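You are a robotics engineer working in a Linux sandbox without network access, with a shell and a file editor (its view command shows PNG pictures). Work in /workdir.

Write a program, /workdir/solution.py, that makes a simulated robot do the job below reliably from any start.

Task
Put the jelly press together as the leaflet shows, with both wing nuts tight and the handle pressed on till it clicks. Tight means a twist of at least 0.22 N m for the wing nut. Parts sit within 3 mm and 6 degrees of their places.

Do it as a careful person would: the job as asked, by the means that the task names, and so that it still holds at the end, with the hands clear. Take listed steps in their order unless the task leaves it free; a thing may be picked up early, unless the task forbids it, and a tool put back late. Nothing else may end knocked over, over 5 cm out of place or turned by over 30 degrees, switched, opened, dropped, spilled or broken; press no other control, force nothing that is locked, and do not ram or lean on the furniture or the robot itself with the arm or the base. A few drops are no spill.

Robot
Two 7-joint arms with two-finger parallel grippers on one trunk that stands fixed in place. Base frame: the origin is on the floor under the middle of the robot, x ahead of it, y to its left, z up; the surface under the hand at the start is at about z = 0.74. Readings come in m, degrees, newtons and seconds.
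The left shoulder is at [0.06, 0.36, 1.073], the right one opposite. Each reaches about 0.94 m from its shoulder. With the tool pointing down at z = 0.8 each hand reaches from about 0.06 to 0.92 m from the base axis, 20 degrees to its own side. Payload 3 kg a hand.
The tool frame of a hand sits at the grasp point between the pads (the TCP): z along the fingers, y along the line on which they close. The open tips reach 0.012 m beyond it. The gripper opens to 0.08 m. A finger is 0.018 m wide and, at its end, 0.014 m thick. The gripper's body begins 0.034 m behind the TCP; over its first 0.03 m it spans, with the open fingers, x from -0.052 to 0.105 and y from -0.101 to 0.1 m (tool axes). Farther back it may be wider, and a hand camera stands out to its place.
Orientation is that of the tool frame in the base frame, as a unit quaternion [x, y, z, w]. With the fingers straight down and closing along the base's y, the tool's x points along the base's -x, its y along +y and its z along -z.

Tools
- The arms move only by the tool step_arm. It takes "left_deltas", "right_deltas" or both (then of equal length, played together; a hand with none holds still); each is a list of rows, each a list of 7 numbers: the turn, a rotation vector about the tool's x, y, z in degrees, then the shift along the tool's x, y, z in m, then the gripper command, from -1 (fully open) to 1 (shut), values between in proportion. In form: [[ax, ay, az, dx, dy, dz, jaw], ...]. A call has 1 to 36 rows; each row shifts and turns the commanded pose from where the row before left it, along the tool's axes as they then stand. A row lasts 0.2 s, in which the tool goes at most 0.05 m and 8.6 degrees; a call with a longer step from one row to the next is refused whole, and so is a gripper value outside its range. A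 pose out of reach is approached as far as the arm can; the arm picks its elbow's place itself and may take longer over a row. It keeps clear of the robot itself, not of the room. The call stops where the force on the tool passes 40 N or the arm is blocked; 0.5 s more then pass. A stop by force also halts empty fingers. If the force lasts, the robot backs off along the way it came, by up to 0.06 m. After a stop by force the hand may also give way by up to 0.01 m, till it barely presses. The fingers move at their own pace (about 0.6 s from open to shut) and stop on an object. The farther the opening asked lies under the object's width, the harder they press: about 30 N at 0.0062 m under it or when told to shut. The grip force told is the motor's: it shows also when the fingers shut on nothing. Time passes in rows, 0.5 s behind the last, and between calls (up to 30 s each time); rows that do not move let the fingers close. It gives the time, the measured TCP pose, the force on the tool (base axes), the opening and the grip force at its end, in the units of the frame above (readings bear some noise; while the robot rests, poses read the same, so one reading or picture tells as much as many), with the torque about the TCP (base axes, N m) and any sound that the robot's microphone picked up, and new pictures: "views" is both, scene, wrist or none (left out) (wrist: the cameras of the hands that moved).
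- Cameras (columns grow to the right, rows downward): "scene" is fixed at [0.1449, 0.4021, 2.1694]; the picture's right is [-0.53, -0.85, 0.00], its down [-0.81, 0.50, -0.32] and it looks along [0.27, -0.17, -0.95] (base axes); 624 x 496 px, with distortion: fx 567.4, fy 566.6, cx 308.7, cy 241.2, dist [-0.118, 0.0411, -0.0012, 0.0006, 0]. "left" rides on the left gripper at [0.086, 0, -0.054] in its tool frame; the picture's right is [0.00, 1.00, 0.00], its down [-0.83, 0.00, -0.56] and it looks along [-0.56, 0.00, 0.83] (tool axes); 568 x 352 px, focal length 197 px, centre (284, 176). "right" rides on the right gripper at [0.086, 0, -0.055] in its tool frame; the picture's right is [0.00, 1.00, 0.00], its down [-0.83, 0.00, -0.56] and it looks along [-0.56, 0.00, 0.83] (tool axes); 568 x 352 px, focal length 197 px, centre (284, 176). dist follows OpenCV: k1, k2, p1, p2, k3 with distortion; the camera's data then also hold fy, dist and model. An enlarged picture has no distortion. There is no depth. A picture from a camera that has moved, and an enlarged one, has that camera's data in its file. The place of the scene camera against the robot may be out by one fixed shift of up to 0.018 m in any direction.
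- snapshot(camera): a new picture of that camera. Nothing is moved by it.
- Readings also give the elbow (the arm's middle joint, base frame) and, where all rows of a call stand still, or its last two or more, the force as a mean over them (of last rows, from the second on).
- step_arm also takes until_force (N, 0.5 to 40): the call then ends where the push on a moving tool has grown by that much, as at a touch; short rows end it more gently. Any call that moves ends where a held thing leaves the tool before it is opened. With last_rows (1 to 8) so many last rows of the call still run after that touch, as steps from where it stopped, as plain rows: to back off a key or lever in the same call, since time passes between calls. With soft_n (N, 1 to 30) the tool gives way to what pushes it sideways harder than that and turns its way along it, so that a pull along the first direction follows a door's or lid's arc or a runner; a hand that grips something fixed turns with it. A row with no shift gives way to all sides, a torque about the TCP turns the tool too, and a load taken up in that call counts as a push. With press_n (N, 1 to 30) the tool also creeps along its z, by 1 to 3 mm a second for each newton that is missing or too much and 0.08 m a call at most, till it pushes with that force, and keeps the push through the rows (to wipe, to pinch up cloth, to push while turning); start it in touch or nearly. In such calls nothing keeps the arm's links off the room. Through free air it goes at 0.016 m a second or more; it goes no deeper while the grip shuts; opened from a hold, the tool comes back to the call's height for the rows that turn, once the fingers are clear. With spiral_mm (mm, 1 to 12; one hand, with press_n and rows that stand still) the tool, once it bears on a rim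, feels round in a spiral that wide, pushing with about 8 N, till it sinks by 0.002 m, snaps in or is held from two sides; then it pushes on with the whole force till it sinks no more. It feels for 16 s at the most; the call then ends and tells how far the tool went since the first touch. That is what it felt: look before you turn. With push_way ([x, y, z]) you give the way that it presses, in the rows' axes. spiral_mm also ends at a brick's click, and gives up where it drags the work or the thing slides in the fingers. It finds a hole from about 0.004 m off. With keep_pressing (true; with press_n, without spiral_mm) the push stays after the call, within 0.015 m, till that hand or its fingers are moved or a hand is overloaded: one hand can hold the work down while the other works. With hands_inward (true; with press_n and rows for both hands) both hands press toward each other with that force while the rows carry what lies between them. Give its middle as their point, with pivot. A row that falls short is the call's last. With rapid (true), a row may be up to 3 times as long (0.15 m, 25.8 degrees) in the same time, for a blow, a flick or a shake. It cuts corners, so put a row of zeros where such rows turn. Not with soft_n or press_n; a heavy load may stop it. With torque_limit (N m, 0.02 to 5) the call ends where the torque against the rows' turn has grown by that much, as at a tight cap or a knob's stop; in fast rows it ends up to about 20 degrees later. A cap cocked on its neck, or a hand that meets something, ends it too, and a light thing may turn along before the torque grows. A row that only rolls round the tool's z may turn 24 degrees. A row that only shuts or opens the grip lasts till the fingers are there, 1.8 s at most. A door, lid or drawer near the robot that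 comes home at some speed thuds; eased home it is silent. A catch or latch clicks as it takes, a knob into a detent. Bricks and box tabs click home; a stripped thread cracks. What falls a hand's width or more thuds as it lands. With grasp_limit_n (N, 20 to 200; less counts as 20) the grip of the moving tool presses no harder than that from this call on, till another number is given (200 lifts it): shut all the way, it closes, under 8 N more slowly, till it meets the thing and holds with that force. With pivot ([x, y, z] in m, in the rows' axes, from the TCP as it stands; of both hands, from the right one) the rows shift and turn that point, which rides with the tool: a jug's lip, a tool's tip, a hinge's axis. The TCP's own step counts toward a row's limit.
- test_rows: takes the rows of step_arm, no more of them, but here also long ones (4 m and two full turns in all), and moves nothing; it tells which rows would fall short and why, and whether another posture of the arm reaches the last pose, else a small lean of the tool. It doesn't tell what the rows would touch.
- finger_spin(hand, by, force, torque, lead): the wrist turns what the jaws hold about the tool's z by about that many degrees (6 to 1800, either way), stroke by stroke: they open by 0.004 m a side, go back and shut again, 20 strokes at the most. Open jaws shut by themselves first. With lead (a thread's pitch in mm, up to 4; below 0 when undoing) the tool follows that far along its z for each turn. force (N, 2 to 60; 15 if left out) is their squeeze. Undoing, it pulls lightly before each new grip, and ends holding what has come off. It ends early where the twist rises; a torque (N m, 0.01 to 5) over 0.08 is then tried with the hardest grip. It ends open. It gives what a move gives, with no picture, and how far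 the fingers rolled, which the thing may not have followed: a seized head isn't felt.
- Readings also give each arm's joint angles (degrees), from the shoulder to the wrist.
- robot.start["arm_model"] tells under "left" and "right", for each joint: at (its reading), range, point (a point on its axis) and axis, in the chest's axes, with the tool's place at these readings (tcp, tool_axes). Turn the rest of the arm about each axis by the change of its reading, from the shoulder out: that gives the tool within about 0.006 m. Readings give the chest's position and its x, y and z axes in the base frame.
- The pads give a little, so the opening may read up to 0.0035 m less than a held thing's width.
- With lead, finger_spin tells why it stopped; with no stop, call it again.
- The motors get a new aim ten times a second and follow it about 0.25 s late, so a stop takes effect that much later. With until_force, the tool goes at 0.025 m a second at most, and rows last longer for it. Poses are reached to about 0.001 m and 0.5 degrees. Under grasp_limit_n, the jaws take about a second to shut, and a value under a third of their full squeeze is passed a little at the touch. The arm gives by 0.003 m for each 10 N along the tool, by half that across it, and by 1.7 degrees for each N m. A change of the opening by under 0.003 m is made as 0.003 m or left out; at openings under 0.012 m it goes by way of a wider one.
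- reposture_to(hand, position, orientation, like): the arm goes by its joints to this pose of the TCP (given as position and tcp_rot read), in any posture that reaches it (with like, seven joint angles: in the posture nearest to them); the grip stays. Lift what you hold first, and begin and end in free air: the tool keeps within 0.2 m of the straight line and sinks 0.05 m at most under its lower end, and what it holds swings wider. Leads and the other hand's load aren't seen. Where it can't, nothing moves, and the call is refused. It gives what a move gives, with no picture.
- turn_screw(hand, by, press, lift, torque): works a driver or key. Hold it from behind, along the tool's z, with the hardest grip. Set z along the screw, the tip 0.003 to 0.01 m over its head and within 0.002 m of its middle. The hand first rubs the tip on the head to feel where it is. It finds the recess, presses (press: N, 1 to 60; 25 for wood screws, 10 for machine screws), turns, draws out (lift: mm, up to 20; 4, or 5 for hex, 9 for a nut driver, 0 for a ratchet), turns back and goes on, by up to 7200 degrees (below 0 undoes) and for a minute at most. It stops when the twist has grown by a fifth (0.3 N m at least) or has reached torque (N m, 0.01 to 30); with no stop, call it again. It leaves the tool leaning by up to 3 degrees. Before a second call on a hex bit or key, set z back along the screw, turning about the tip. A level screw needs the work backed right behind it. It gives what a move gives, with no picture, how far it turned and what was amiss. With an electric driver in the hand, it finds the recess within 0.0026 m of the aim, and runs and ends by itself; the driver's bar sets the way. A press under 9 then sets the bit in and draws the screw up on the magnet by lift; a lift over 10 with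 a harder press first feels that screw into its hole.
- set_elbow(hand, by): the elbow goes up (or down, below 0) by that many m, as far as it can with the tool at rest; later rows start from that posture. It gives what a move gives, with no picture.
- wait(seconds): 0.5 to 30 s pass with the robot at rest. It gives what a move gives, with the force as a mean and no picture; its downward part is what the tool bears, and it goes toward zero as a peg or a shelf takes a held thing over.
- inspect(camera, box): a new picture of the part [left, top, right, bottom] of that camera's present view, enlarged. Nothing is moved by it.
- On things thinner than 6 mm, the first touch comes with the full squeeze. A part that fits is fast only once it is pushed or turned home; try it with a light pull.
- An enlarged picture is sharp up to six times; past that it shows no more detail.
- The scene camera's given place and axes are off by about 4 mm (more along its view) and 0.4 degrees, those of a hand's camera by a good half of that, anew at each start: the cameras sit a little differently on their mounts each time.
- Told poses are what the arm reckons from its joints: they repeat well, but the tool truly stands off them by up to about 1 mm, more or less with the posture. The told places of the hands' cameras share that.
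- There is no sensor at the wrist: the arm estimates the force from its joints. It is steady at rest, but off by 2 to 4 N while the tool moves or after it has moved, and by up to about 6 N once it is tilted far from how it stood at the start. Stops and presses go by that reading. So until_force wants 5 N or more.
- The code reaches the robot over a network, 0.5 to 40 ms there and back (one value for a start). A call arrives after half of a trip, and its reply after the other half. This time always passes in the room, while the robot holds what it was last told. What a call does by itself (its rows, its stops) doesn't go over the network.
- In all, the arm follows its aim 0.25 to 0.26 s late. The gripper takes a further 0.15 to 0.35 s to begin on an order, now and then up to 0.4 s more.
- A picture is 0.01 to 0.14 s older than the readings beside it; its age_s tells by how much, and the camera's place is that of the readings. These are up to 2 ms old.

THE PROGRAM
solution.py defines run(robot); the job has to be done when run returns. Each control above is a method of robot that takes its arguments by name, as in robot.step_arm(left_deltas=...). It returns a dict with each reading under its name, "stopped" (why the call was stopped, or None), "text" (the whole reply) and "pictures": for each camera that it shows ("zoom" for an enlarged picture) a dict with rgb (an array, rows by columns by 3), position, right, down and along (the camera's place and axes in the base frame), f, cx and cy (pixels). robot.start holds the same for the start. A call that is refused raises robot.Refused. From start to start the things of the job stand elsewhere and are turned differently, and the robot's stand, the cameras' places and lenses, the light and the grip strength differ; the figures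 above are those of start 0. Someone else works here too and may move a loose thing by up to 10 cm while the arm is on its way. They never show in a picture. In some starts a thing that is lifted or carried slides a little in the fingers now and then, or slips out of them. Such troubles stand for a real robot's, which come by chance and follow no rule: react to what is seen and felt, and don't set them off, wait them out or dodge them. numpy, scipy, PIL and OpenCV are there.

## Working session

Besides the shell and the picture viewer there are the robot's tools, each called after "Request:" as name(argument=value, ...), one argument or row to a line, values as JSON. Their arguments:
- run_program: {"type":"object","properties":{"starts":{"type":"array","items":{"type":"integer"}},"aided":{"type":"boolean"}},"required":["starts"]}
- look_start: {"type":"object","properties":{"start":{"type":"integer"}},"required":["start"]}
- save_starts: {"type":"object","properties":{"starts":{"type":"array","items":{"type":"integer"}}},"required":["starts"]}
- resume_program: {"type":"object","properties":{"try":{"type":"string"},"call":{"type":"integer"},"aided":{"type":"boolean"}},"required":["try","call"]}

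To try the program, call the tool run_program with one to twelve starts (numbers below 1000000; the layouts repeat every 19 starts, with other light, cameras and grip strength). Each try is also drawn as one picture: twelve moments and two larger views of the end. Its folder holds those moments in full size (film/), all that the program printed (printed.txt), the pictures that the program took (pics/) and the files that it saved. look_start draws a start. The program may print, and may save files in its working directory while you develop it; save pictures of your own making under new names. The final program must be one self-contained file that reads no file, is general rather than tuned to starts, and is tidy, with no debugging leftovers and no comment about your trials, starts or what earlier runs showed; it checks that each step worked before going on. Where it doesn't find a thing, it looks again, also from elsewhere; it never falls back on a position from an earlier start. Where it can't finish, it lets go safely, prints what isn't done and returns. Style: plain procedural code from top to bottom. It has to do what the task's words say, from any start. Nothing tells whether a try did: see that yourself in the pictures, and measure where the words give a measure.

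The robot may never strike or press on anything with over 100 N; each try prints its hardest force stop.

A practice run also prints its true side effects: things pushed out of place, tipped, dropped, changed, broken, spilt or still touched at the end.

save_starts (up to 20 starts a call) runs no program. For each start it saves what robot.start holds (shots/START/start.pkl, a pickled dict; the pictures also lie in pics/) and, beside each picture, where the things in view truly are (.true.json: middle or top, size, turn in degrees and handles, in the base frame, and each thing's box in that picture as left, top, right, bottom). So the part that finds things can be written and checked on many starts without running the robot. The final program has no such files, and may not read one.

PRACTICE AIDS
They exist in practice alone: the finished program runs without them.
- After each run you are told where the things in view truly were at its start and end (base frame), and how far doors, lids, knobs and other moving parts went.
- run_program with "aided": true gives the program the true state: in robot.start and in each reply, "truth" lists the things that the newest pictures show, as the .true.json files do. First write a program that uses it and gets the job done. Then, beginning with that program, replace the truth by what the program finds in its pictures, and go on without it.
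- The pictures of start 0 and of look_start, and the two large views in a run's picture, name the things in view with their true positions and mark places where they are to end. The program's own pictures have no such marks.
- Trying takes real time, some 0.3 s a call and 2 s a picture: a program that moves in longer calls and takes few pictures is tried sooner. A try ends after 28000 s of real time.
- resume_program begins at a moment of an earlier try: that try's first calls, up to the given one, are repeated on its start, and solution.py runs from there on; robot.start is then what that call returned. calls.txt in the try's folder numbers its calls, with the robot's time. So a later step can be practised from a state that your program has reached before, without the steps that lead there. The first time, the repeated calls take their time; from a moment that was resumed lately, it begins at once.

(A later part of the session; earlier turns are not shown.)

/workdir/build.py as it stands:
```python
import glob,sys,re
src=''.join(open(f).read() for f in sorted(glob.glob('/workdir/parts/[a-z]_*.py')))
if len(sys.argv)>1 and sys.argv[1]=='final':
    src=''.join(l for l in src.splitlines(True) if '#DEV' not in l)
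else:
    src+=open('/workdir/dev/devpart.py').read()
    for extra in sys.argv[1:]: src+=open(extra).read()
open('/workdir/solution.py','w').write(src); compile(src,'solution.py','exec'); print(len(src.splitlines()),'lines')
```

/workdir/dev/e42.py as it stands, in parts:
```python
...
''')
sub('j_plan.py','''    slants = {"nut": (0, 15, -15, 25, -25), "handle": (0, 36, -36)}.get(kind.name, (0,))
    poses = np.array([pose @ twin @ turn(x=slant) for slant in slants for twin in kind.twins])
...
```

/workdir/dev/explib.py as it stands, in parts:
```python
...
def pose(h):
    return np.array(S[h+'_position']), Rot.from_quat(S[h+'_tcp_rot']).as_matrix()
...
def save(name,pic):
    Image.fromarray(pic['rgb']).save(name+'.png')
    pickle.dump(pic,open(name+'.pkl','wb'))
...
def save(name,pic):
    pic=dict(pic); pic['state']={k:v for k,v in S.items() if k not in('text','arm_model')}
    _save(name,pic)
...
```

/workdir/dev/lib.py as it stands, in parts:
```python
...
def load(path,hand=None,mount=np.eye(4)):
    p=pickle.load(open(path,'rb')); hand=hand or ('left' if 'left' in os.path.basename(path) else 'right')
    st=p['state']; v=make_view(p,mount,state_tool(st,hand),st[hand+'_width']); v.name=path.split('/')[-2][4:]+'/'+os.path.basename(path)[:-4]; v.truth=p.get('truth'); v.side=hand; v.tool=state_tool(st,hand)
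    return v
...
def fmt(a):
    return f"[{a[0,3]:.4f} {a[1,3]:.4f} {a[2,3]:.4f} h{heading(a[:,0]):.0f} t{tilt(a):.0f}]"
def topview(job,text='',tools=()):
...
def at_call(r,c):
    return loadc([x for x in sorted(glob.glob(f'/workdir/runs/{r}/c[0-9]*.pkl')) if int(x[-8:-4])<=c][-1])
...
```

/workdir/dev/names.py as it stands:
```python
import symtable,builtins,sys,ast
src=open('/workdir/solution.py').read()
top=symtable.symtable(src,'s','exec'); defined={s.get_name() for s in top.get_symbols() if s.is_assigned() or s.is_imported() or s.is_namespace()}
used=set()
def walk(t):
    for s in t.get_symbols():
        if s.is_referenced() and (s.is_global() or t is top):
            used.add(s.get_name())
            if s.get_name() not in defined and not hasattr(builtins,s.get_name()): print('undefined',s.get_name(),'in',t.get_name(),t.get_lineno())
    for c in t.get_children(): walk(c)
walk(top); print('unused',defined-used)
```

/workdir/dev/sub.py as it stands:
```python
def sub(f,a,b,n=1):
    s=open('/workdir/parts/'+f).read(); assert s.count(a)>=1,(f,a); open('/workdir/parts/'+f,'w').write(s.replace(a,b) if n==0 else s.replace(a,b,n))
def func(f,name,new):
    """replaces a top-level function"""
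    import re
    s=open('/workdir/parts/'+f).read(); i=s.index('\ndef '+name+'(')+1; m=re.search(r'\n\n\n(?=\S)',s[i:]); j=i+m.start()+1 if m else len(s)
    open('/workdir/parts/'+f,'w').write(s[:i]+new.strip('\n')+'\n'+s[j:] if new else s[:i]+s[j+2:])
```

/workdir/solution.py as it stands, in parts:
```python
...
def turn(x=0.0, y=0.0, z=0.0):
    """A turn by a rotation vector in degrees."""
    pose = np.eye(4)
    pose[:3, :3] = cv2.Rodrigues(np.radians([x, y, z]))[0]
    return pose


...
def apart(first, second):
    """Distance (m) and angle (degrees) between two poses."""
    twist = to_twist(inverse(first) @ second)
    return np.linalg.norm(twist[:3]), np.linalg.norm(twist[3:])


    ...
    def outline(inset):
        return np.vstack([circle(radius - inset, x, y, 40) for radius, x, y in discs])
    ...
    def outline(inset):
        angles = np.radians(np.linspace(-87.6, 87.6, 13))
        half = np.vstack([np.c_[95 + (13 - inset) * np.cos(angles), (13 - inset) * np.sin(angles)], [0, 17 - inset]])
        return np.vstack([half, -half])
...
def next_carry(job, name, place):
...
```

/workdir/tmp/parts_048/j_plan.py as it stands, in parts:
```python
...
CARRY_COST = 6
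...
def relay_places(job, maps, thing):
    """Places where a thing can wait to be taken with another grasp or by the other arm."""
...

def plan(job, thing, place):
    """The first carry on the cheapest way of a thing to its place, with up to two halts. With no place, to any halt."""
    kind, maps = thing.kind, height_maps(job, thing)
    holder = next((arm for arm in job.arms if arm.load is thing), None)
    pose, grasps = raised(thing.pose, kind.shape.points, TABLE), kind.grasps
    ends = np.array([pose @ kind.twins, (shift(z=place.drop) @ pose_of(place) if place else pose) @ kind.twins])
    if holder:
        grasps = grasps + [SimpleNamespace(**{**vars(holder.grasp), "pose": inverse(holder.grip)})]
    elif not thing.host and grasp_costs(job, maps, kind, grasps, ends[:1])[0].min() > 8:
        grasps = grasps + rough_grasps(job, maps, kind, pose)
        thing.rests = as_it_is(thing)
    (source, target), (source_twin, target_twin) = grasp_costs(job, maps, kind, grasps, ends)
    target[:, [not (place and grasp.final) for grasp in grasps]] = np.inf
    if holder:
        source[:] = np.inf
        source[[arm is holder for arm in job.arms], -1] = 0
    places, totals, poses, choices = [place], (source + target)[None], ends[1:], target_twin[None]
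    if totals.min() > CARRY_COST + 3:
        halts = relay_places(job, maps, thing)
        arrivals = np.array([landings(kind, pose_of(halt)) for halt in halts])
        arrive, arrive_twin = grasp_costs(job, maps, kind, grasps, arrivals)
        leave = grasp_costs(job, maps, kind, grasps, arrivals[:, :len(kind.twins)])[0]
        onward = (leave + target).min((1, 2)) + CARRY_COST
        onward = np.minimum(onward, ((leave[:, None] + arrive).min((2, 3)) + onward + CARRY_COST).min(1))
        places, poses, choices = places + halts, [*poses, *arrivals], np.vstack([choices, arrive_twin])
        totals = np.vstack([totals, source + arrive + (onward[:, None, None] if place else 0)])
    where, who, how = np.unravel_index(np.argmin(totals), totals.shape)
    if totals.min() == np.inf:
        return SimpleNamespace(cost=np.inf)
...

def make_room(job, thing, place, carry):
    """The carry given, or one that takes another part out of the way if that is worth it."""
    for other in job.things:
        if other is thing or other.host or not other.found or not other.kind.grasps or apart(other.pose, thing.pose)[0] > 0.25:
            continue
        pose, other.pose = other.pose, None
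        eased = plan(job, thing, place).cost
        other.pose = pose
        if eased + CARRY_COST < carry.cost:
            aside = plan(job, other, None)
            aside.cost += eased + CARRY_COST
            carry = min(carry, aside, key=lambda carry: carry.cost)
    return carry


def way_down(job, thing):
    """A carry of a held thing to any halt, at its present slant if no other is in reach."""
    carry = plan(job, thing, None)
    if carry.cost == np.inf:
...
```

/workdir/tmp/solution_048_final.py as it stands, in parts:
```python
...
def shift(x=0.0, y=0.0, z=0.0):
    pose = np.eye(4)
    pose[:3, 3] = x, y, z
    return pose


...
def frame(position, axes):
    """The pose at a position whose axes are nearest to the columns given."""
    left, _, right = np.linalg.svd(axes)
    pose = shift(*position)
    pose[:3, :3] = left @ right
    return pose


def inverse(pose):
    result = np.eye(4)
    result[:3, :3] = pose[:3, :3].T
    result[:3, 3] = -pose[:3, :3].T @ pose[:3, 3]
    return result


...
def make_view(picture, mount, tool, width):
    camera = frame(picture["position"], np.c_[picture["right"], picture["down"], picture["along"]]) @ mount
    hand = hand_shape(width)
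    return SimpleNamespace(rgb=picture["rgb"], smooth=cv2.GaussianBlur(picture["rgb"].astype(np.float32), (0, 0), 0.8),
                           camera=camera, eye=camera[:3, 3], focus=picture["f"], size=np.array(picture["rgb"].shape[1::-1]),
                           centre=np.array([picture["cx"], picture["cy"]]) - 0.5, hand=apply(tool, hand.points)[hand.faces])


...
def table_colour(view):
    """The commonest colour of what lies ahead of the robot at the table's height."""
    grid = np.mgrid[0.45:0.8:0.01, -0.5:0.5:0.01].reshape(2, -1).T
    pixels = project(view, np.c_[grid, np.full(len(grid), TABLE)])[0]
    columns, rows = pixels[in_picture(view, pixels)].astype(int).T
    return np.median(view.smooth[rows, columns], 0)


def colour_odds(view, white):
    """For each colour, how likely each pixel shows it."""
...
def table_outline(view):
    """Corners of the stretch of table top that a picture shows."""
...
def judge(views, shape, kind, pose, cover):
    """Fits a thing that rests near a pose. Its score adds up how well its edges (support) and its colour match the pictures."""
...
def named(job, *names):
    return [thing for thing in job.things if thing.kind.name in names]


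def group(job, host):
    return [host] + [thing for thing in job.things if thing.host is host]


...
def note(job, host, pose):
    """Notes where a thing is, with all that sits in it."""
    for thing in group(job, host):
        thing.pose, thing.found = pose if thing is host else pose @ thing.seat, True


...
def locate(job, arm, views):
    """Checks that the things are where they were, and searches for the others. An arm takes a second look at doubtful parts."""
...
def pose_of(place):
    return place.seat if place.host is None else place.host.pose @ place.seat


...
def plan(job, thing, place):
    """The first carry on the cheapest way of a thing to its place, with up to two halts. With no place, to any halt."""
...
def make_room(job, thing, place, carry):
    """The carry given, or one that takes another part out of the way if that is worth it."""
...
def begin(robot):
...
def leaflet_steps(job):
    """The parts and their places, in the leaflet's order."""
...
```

```bash
cd /workdir && grep -n "^def at_call" -A12 dev/lib.py; ls runs/039_start8 | grep '^c.*pkl' | tr '\n' ' '; cat > dev/t60.py <<'E'
from t16 import *
job=at_call('039_start8',715); t,=named(job,'beam'); place=[s for s in leaflet_steps(job) if s[0]=='beam'][0][1]
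for o in job.things:
    if o.host is None: print(o.kind.name,fmt(o.pose))
h,=named(job,'handle'); P=t.pose.copy(); H=h.pose.copy()
for d in ((0,0,0),(.002,-.004,0),(0.003,-.006,0),(-0.002,-.002,0)):
    t.pose=shift(*d)@P; h.pose=H
    for k in range(3):
        t0=time.time(); c=plan(job,t,place); print(d,'plain',round(c.cost,1),fmt(pose_of(c.place)) if c.cost<np.inf else '',round(time.time()-t0,1))
        c=make_room(job,t,place,c); print('   room',round(c.cost,1),c.thing.kind.name,fmt(c.thing.pose),fmt(pose_of(c.place)),round(time.time()-t0,1),flush=True)
        if c.thing is t: break
        c.thing.pose=pose_of(c.place)
E
cd dev && timeout 200 python t60.py
```

```text
66:def at_call(r,c):
67-    return loadc([x for x in sorted(glob.glob(f'/workdir/runs/{r}/c[0-9]*.pkl')) if int(x[-8:-4])<=c][-1])
68-def layout(s):
69-    job=begin(SimpleNamespace(Refused=KeyError,start=pickle.load(open(f'/workdir/shots/{s}/start.pkl','rb'))))
70-    job.outline,P=pickle.load(open(f'/workdir/tmp/lay{s}.pkl','rb'))
71-    for t,(p,f) in zip(job.things,P): t.pose,t.found=p,f
72-    return job
73-def build_up(job,n):
74-    for name,place in leaflet_steps(job)[:n]:
75-        t=[t for t in named(job,name) if t.host is not place.host][0]; t.host,t.seat=place.host,place.seat; t.pose=pose_of(place)
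c0022.pkl c0063.pkl c0083.pkl c0105.pkl c0142.pkl c0165.pkl c0188.pkl c0212.pkl c0239.pkl c0292.pkl c0340.pkl c0364.pkl c0387.pkl c0428.pkl c0467.pkl c0492.pkl c0516.pkl c0550.pkl c0565.pkl c0575.pkl c0602.pkl c0638.pkl c0658.pkl c0694.pkl c0714.pkl c0755.pkl c0773.pkl c0801.pkl c0807.pkl c0849.pkl c0869.pkl c0904.pkl c0945.pkl c0977.pkl c1015.pkl c1034.pkl c1039.pkl c1077.pkl c1089.pkl c1099.pkl c1122.pkl c1128.pkl c1149.pkl base [0.5313 0.0682 0.7388 h104 t0]
leaflet [0.8919 0.0336 0.7414 h-5 t0]
rack [0.4844 -0.2856 0.7391 h-1 t0]
beam [0.8024 -0.4282 0.7540 h-160 t91]
rest [0.7054 -0.3925 0.7397 h20 t0]
handle [0.7009 -0.2752 0.7393 h30 t0]
nut [0.6133 0.5515 0.7490 h6 t90]
nut [0.8045 -0.0700 0.7487 h-68 t90]
(0, 0, 0) plain 22.8 [0.6660 -0.1380 0.7570 h-60 t90] 2.6
   room 22.8 beam [0.8024 -0.4282 0.7540 h-160 t91] [0.6660 -0.1380 0.7570 h-60 t90] 5.4
(0.002, -0.004, 0) plain 22.8 [0.6660 -0.1380 0.7570 h-60 t90] 3.1
   room 22.8 beam [0.8044 -0.4322 0.7540 h-160 t91] [0.6660 -0.1380 0.7570 h-60 t90] 6.3
(0.003, -0.006, 0) plain 22.8 [0.6660 -0.1380 0.7570 h-60 t90] 3.0
   room 22.8 beam [0.8054 -0.4342 0.7540 h-160 t91] [0.6660 -0.1380 0.7570 h-60 t90] 6.2
(-0.002, -0.002, 0) plain 22.8 [0.6660 -0.1380 0.7570 h-60 t90] 3.2
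   room 22.8 beam [0.8004 -0.4302 0.7540 h-160 t91] [0.6660 -0.1380 0.7570 h-60 t90] 6.6
```

Request:
save_starts(
  starts=[407],
)

```text
shots/407: start.pkl, pics/000_scene.true.json, pics/000_right.true.json, pics/000_left.true.json
```

```bash
cd /workdir && ls runs/048_start407/pics | sort -n | grep png | head -14; grep -n "^def make_view" -A22 solution.py; grep -n "^def table_outline" -A16 solution.py; grep -n "^def make_arm" -A22 solution.py
```

```text
000_left.png
000_right.png
000_scene.png
008_zoom.png
009_left.png
012_left.png
018_zoom.png
019_right.png
021_right.png
022_zoom.png
024_zoom.png
025_zoom.png
027_zoom.png
036_zoom.png
327:def make_view(picture, mount, tool, width):
328-    camera = frame(picture["position"], np.c_[picture["right"], picture["down"], picture["along"]]) @ mount
329-    hand = hand_shape(width)
330-    return SimpleNamespace(rgb=picture["rgb"], smooth=cv2.GaussianBlur(picture["rgb"].astype(np.float32), (0, 0), 0.8),
331-                           camera=camera, eye=camera[:3, 3], focus=picture["f"], size=np.array(picture["rgb"].shape[1::-1]),
332-                           centre=np.array([picture["cx"], picture["cy"]]) - 0.5, hand=apply(tool, hand.points)[hand.faces])
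333-
334-
335-def project(view, points):
336-    """Pixels of points, and their depths."""
337-    seen = (points - view.eye) @ view.camera[:3, :3]
338-    return seen[..., :2] / np.maximum(seen[..., 2:], 0.005) * view.focus + view.centre, seen[..., 2]
339-
340-
341-def in_picture(view, pixels, border=3):
342-    return ((pixels > border) & (pixels < view.size - 1 - border)).all(-1)
343-
344-
345-def triangles(things):
346-    return np.vstack([apply(thing.pose, thing.shape.points)[thing.shape.faces] for thing in things] + [np.zeros((0, 3, 3))])
347-
348-
349-def hidden(view, points, cover):
505:def table_outline(view):
506-    """Corners of the stretch of table top that a picture shows."""
507-    mask = cv2.morphologyEx(np.uint8(view.odds["table"] + view.odds["paper"] > 0.7), cv2.MORPH_OPEN, np.ones((7, 7)))
508-    patches = cv2.findContours(mask, cv2.RETR_EXTERNAL, cv2.CHAIN_APPROX_NONE)[0]
509-    corners = on_level(view, max(patches, key=cv2.contourArea), TABLE)[:, :2]
510-    near = corners[corners[:, 0] < 0.9]
511-    return np.vstack([near, near * [0, 1] + [1.1, 0]])
512-
513-
514-def paint(view, cover, values=None):
515-    """A picture of triangles with their values, the near ones on top."""
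516-    canvas = np.zeros(view.size[::-1], np.uint8)
517-    pixels, depths = project(view, cover)
518-    shown = np.nonzero((np.linalg.det(cover - view.eye) < 0) & (depths > 0.005).all(1))[0]
519-    corners = np.round(pixels * 16).astype(np.int32)
520-    for k in shown[np.argsort(-depths[shown].mean(1))]:
521-        cv2.fillConvexPoly(canvas, corners[k], 1 if values is None else int(values[k]), cv2.LINE_8, 4)
265:def make_arm(start, side):
266-    """The kinematic chain of one arm, in the base frame."""
267-    model = start["arm_model"][side]
268-    chest = shift(*start["chest position"])
269-    chest[:3, :3] = np.array(start["chest axes"]).T
270-    axes = np.array(model["axis"]) / np.linalg.norm(model["axis"], axis=1, keepdims=True)
271-    screws = np.zeros((7, 4, 4))
272-    screws[:, :3, :3] = np.cross(np.eye(3), axes[:, None])
273-    screws[:, :3, 3] = np.cross(model["point"], axes)
274-    limits = np.array(model["range"]) + [8, -8]
275-    limits[6] += [-5, 5]
276-    limits[0, 1] = 63  # the elbow short of the trunk
277-    limits[3, 0] = 40  # short of the stretched elbow
278-    limits[5, 0] = 8  # short of the stretched wrist
279-    sign = 1 if side == "left" else -1
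280-    return SimpleNamespace(side=side, sign=sign, chest=chest, axes=axes, screws=screws, limits=limits,
281-                           points=np.array(model["point"]), zero=np.array(model["at"]),
282-                           tool=frame(model["tcp"], np.array(model["tool_axes"]).T), shoulder=apply(chest, model["point"][0]),
283-                           park=shift(0.33, 0.62 * sign, 1.15) @ turn(z=45 * sign) @ DOWN,
284-                           lens=None, mount=np.eye(4), calibrated=False, white=None, pivot=np.zeros(3),
285-                           aim=None, jaw=-1.0, load=None, grasp=None, grip=None)
286-
287-
```

```bash
cd /workdir && cat > dev/t61.py <<'E'
from t16 import *
def pic(n):
    j=json.load(open(f'/workdir/runs/048_start407/pics/{n}.json')); j['rgb']=np.array(Image.open(f'/workdir/runs/048_start407/pics/{n}.png').convert('RGB'))
    for k in ('position','right','down','along'): j[k]=np.array(j[k])
    return j
def make():
    old=at_call('039_start8',715)
    job=begin(SimpleNamespace(Refused=KeyError,start=pickle.load(open('/workdir/shots/407/start.pkl','rb'))))
    job.things=old.things; views=[]
    for k,n in enumerate(('009_left','012_left','019_right','021_right')):
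        p=pic(n); arm=job.arms[k//2]; cam=frame(p['position'],np.c_[p['right'],p['down'],p['along']])
        v=make_view(p,np.eye(4),cam@inverse(arm.lens.camera),0.08)
        if arm.white is None: arm.white=table_colour(v)
        v.odds=colour_odds(v,arm.white); views.append(v)
    job.outline=cv2.convexHull(np.float32(np.vstack([table_outline(view) for view in views])))[:, 0]
    locate(job,None,views) if False else None
    return job,old,views
if __name__=='__main__':
    job,old,views=make()
    t,=named(job,'beam'); place=[s for s in leaflet_steps(job) if s[0]=='beam'][0][1]
    h,=named(job,'handle'); H=h.pose.copy()
    for o in job.things:
        if o.host is None and o.kind.name!='leaflet':
            mem=group(job,o) if o.kind.name!='base' else [o]
            m=judge(views,o.shape,o.kind,o.pose,np.zeros((0,3,3))); print(o.kind.name,fmt(o.pose),fmt(m.pose),round(m.support,2))
            if m.support>.6: note(job,o,m.pose)
    for k in range(3):
        t0=time.time(); c=plan(job,t,place); print('plain',round(c.cost,1),fmt(pose_of(c.place)) if c.cost<np.inf else '',round(time.time()-t0,1))
        P,h.pose=h.pose,None; e=plan(job,t,place); h.pose=P; print('eased',round(e.cost,1),fmt(pose_of(e.place)) if e.cost<np.inf else '')
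        a=plan(job,h,None); print('aside',a.cost,fmt(pose_of(a.place))); h.pose=pose_of(a.place)
    Image.fromarray(np.hstack([topview(job),topview(old)])).save('/workdir/tmp/s.png')
E
cd dev && timeout 200 python t61.py
```

```text
base [0.5313 0.0682 0.7388 h104 t0] [0.5298 0.0695 0.7382 h104 t0] 0.93
rack [0.4844 -0.2856 0.7391 h-1 t0] [0.4825 -0.2842 0.7387 h-1 t0] 0.79
beam [0.8024 -0.4282 0.7540 h-160 t91] [0.8008 -0.4268 0.7529 h-162 t84] 0.85
rest [0.7054 -0.3925 0.7397 h20 t0] [0.7037 -0.3918 0.7393 h20 t0] 0.93
handle [0.7009 -0.2752 0.7393 h30 t0] [0.6975 -0.2740 0.7390 h30 t0] 1.0
nut [0.6133 0.5515 0.7490 h6 t90] [0.6140 0.5510 0.7489 h2 t90] 0.96
nut [0.8045 -0.0700 0.7487 h-68 t90] [0.7992 -0.0693 0.7486 h-70 t90] 0.91
plain 22.9 [0.6660 -0.1360 0.7570 h-60 t90] 2.8
eased 23.1 [0.6900 -0.2100 0.7570 h-90 t90]
aside 0.46304886677973217 [0.6900 -0.2100 0.7400 h30 t0]
plain inf  2.8
eased 23.1 [0.6900 -0.2100 0.7570 h-90 t90]
aside 0.5054126544368093 [0.6900 -0.2100 0.7400 h30 t0]
plain inf  2.9
eased 23.1 [0.6900 -0.2100 0.7570 h-90 t90]
aside 0.5054126544368093 [0.6900 -0.2100 0.7400 h30 t0]
```

```bash
cd /workdir && cat > dev/e48.py <<'E'
import sys; sys.path.insert(0,'dev')
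from sub import *
sub('j_plan.py','''def plan(job, thing, place):
    """The first carry on the cheapest way of a thing to its place, with up to two halts. With no place, to any halt."""''',
'''def plan(job, thing, place, shun=()):
    """The first carry on the cheapest way of a thing to its place, with up to two halts. With no place, to any halt.

    shun: poses from which the halts keep away where they can."""''')
sub('j_plan.py','''        halts = relay_places(job, maps, thing)
''','''        halts = relay_places(job, maps, thing)
        halts = [halt for halt in halts if all(apart(pose_of(halt), other)[0] > 0.2 for other in shun)] or halts
''')
func('j_plan.py','make_room','''def make_room(job, thing, place, carry):
    """The carry given, or one that takes another part to where it is out of the way, if that is worth it."""
    reach = 0.25 if carry.cost < np.inf else np.inf
    for other in job.things:
        if other is thing or other.host or not other.found or not other.kind.grasps or apart(other.pose, thing.pose)[0] > reach:
            continue
        pose, other.pose = other.pose, None
        eased = plan(job, thing, place)
        other.pose = pose
        if eased.cost + CARRY_COST < carry.cost:
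            aside = plan(job, other, None, [thing.pose, pose_of(eased.place)])
            if aside.cost < np.inf:
                other.pose = pose_of(aside.place)
                aside.cost += plan(job, thing, place).cost + CARRY_COST
                other.pose = pose
            carry = min(carry, aside, key=lambda carry: carry.cost)
    return carry
''')
E
python dev/e48.py && grep -n "^def apart" -A5 solution.py && cat > dev/t62.py <<'E'
from t61 import *
job,old,views=make(); seed=int(sys.argv[1]); rng=np.random.default_rng(seed)
t,=named(job,'beam'); place=[s for s in leaflet_steps(job) if s[0]=='beam'][0][1]
h,=named(job,'handle'); hosts=[o for o in job.things if o.host is None]; P=[o.pose.copy() for o in hosts]; O=job.outline.copy()
for trial in range(5):
    for o,p in zip(hosts,P): note(job,o,shift(*rng.normal(0,.002,2))@p@(turn(z=rng.normal(0,1)) if o is not t else turn(*rng.normal(0,1.5,3))))
    job.outline=np.float32(O+rng.normal(0,.005,2)); t.rests=[]
    if trial==0: h.pose=shift(.69,-.21+.01*seed,.74)@turn(z=30)
    for k in range(5):
        t0=time.time()
        try: c=next_carry(job,'beam',place)
        except Setback as e: print(seed,trial,'   FAIL',e); break
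        print(seed,trial,round(c.cost,1),c.arm.side,c.thing.kind.name,fmt(c.thing.pose),'->',fmt(pose_of(c.place)),round(time.time()-t0,1),flush=True)
        if c.place is place: break
        c.thing.pose=pose_of(c.place)
E
cd dev && (OMP_NUM_THREADS=1 timeout 150 python t62.py 0 > /tmp/a0.txt 2>&1 & OMP_NUM_THREADS=1 timeout 150 python t62.py 1 > /tmp/a1.txt 2>&1; wait); cat /tmp/a0.txt /tmp/a1.txt
```

```text
64:def apart(first, second):
65-    """Distance (m) and angle (degrees) between two poses."""
66-    twist = to_twist(inverse(first) @ second)
67-    return np.linalg.norm(twist[:3]), np.linalg.norm(twist[3:])
68-
69-
Traceback (most recent call last):
  File "/workdir/dev/t62.py", line 11, in <module>
    try: c=next_carry(job,'beam',place)
           ~~~~~~~~~~^^^^^^^^^^^^^^^^^^
  File "/workdir/parts/l_steps.py", line 65, in next_carry
    say("PLAN", name, carry.cost, carry.arm.side, carry.grasp.width * 1000, carry.grasp.cost, carry.place is place, carry.start)  #DEV
    ^^^
NameError: name 'say' is not defined
Traceback (most recent call last):
  File "/workdir/dev/t62.py", line 11, in <module>
    try: c=next_carry(job,'beam',place)
           ~~~~~~~~~~^^^^^^^^^^^^^^^^^^
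  File "/workdir/parts/l_steps.py", line 65, in next_carry
    say("PLAN", name, carry.cost, carry.arm.side, carry.grasp.width * 1000, carry.grasp.cost, carry.place is place, carry.start)  #DEV
    ^^^
NameError: name 'say' is not defined
```

```bash
cd /workdir/dev && sed -i '1a import lib; lib.say=lambda *a:None; lib.checkpoint=lambda *a:None' t62.py && grep -n "#DEV" ../parts/l_steps.py | head -5; (OMP_NUM_THREADS=1 timeout 120 python t62.py 0 > /tmp/a0.txt 2>&1 & OMP_NUM_THREADS=1 timeout 120 python t62.py 1 > /tmp/a1.txt 2>&1; wait); cat /tmp/a0.txt /tmp/a1.txt
```

```text
65:    say("PLAN", name, carry.cost, carry.arm.side, carry.grasp.width * 1000, carry.grasp.cost, carry.place is place, carry.start)  #DEV
78:            checkpoint(job)  #DEV
85:                checkpoint(job)  #DEV
93:            say("SETBACK", str(setback))  #DEV
119:    steps = [step for k, step in enumerate(steps) if not fitted(job, *step) or k == getattr(job, "redo", None)]  #DEV
0 0 32.0 right handle [0.6900 -0.2100 0.7400 h30 t0] -> [0.5220 0.3500 0.7400 h60 t0] 17.2
0 0 22.5 right beam [0.7998 -0.4294 0.7540 h-164 t92] -> [0.6960 -0.2100 0.7570 h-90 t90] 2.9
0 0 7.7 left beam [0.6960 -0.2100 0.7570 h-90 t90] -> [0.5313 0.0677 0.9368 h105 t0] 0.2
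0 1 22.8 right beam [0.8021 -0.4266 0.7540 h-162 t94] -> [0.6680 -0.1340 0.7570 h-60 t90] 2.9
0 1 7.3 left beam [0.6680 -0.1340 0.7570 h-60 t90] -> [0.5302 0.0684 0.9368 h103 t0] 0.2
0 2 23.2 right beam [0.8018 -0.4250 0.7540 h-159 t93] -> [0.6680 -0.1320 0.7570 h-60 t90] 3.0
0 2 7.3 left beam [0.6680 -0.1320 0.7570 h-60 t90] -> [0.5319 0.0694 0.9368 h103 t0] 0.2
0 3 22.8 right beam [0.8009 -0.4277 0.7540 h-160 t93] -> [0.6640 -0.1380 0.7570 h-60 t90] 3.0
0 3 7.3 left beam [0.6640 -0.1380 0.7570 h-60 t90] -> [0.5285 0.0692 0.9368 h105 t0] 0.2
0 4 22.9 right beam [0.8041 -0.4280 0.7540 h-161 t89] -> [0.6640 -0.1400 0.7570 h-60 t90] 3.0
0 4 7.3 left beam [0.6640 -0.1400 0.7570 h-60 t90] -> [0.5309 0.0684 0.9368 h105 t0] 0.2
1 0 32.2 right handle [0.6900 -0.2000 0.7400 h30 t0] -> [0.5240 0.3520 0.7400 h60 t0] 16.1
1 0 22.5 right beam [0.8030 -0.4281 0.7540 h-161 t92] -> [0.6900 -0.2120 0.7570 h-90 t90] 3.0
1 0 7.6 left beam [0.6900 -0.2120 0.7570 h-90 t90] -> [0.5318 0.0696 0.9368 h104 t0] 0.3
1 1 22.8 right beam [0.7991 -0.4279 0.7540 h-162 t92] -> [0.6680 -0.1380 0.7570 h-60 t90] 2.8
1 1 7.3 left beam [0.6680 -0.1380 0.7570 h-60 t90] -> [0.5315 0.0684 0.9368 h106 t0] 0.2
1 2 22.8 right beam [0.8014 -0.4277 0.7540 h-163 t93] -> [0.6660 -0.1380 0.7570 h-60 t90] 2.9
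1 2 7.3 left beam [0.6660 -0.1380 0.7570 h-60 t90] -> [0.5329 0.0679 0.9368 h103 t0] 0.2
1 3 22.9 right beam [0.8018 -0.4261 0.7540 h-161 t88] -> [0.6660 -0.1380 0.7570 h-60 t90] 2.9
1 3 7.3 left beam [0.6660 -0.1380 0.7570 h-60 t90] -> [0.5328 0.0693 0.9368 h103 t0] 0.2
1 4 22.9 right beam [0.7993 -0.4331 0.7540 h-156 t92] -> [0.6580 -0.1420 0.7570 h-60 t90] 2.8
1 4 7.3 left beam [0.6580 -0.1420 0.7570 h-60 t90] -> [0.5307 0.0697 0.9368 h104 t0] 0.2
```

```bash
cd /workdir/dev && cat > t63.py <<'E'
from t16 import *
job=at_call('036_start120',62); t,=named(job,'pan'); place=leaflet_steps(job)[1][1]
for k in range(3):
    t0=time.time(); c=plan(job,t,place); print('plain',c.cost)
    if c.cost>24: c=make_room(job,t,place,c)
    print(c.cost,c.thing.kind.name,fmt(c.thing.pose),fmt(pose_of(c.place)),time.time()-t0)
    if c.place is place: break
    c.thing.pose=pose_of(c.place)
E
timeout 100 python t63.py; cd .. && python build.py final && python dev/names.py; awk 'length>135' solution.py | wc -l; diff tmp/solution_048_final.py solution.py; python -c "import ast;ast.parse(open('solution.py').read())"; cp solution.py tmp/solution_049_final.py; cp -r parts tmp/parts_049
```

```text
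plain 55.843078476476435
9.24567154805871 ram [0.5561 0.5268 0.7402 h1 t0] [0.4520 0.2720 0.7400 h0 t0] 10.525196075439453
plain 1.8768523987280974
1.8768523987280974 pan [0.6147 0.4101 0.7395 h-107 t0] [0.6098 0.0865 0.8046 h-95 t0] 0.158768892288208
1927 lines
unused {'run'}
0
1425,1426c1425,1428
< def plan(job, thing, place):
<     """The first carry on the cheapest way of a thing to its place, with up to two halts. With no place, to any halt."""
---
> def plan(job, thing, place, shun=()):
>     """The first carry on the cheapest way of a thing to its place, with up to two halts. With no place, to any halt.
> 
>     shun: poses from which the halts keep away where they can."""
1443a1446
>         halts = [halt for halt in halts if all(apart(pose_of(halt), other)[0] > 0.2 for other in shun)] or halts
1460c1463,1464
<     """The carry given, or one that takes another part out of the way if that is worth it."""
---
>     """The carry given, or one that takes another part to where it is out of the way, if that is worth it."""
>     reach = 0.25 if carry.cost < np.inf else np.inf
1462c1466
<         if other is thing or other.host or not other.found or not other.kind.grasps or apart(other.pose, thing.pose)[0] > 0.25:
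---
>         if other is thing or other.host or not other.found or not other.kind.grasps or apart(other.pose, thing.pose)[0] > reach:
1465c1469
<         eased = plan(job, thing, place).cost
---
>         eased = plan(job, thing, place)
1467,1469c1471,1476
<         if eased + CARRY_COST < carry.cost:
<             aside = plan(job, other, None)
<             aside.cost += eased + CARRY_COST
---
>         if eased.cost + CARRY_COST < carry.cost:
>             aside = plan(job, other, None, [thing.pose, pose_of(eased.place)])
>             if aside.cost < np.inf:
>                 other.pose = pose_of(aside.place)
>                 aside.cost += plan(job, thing, place).cost + CARRY_COST
>                 other.pose = pose
```

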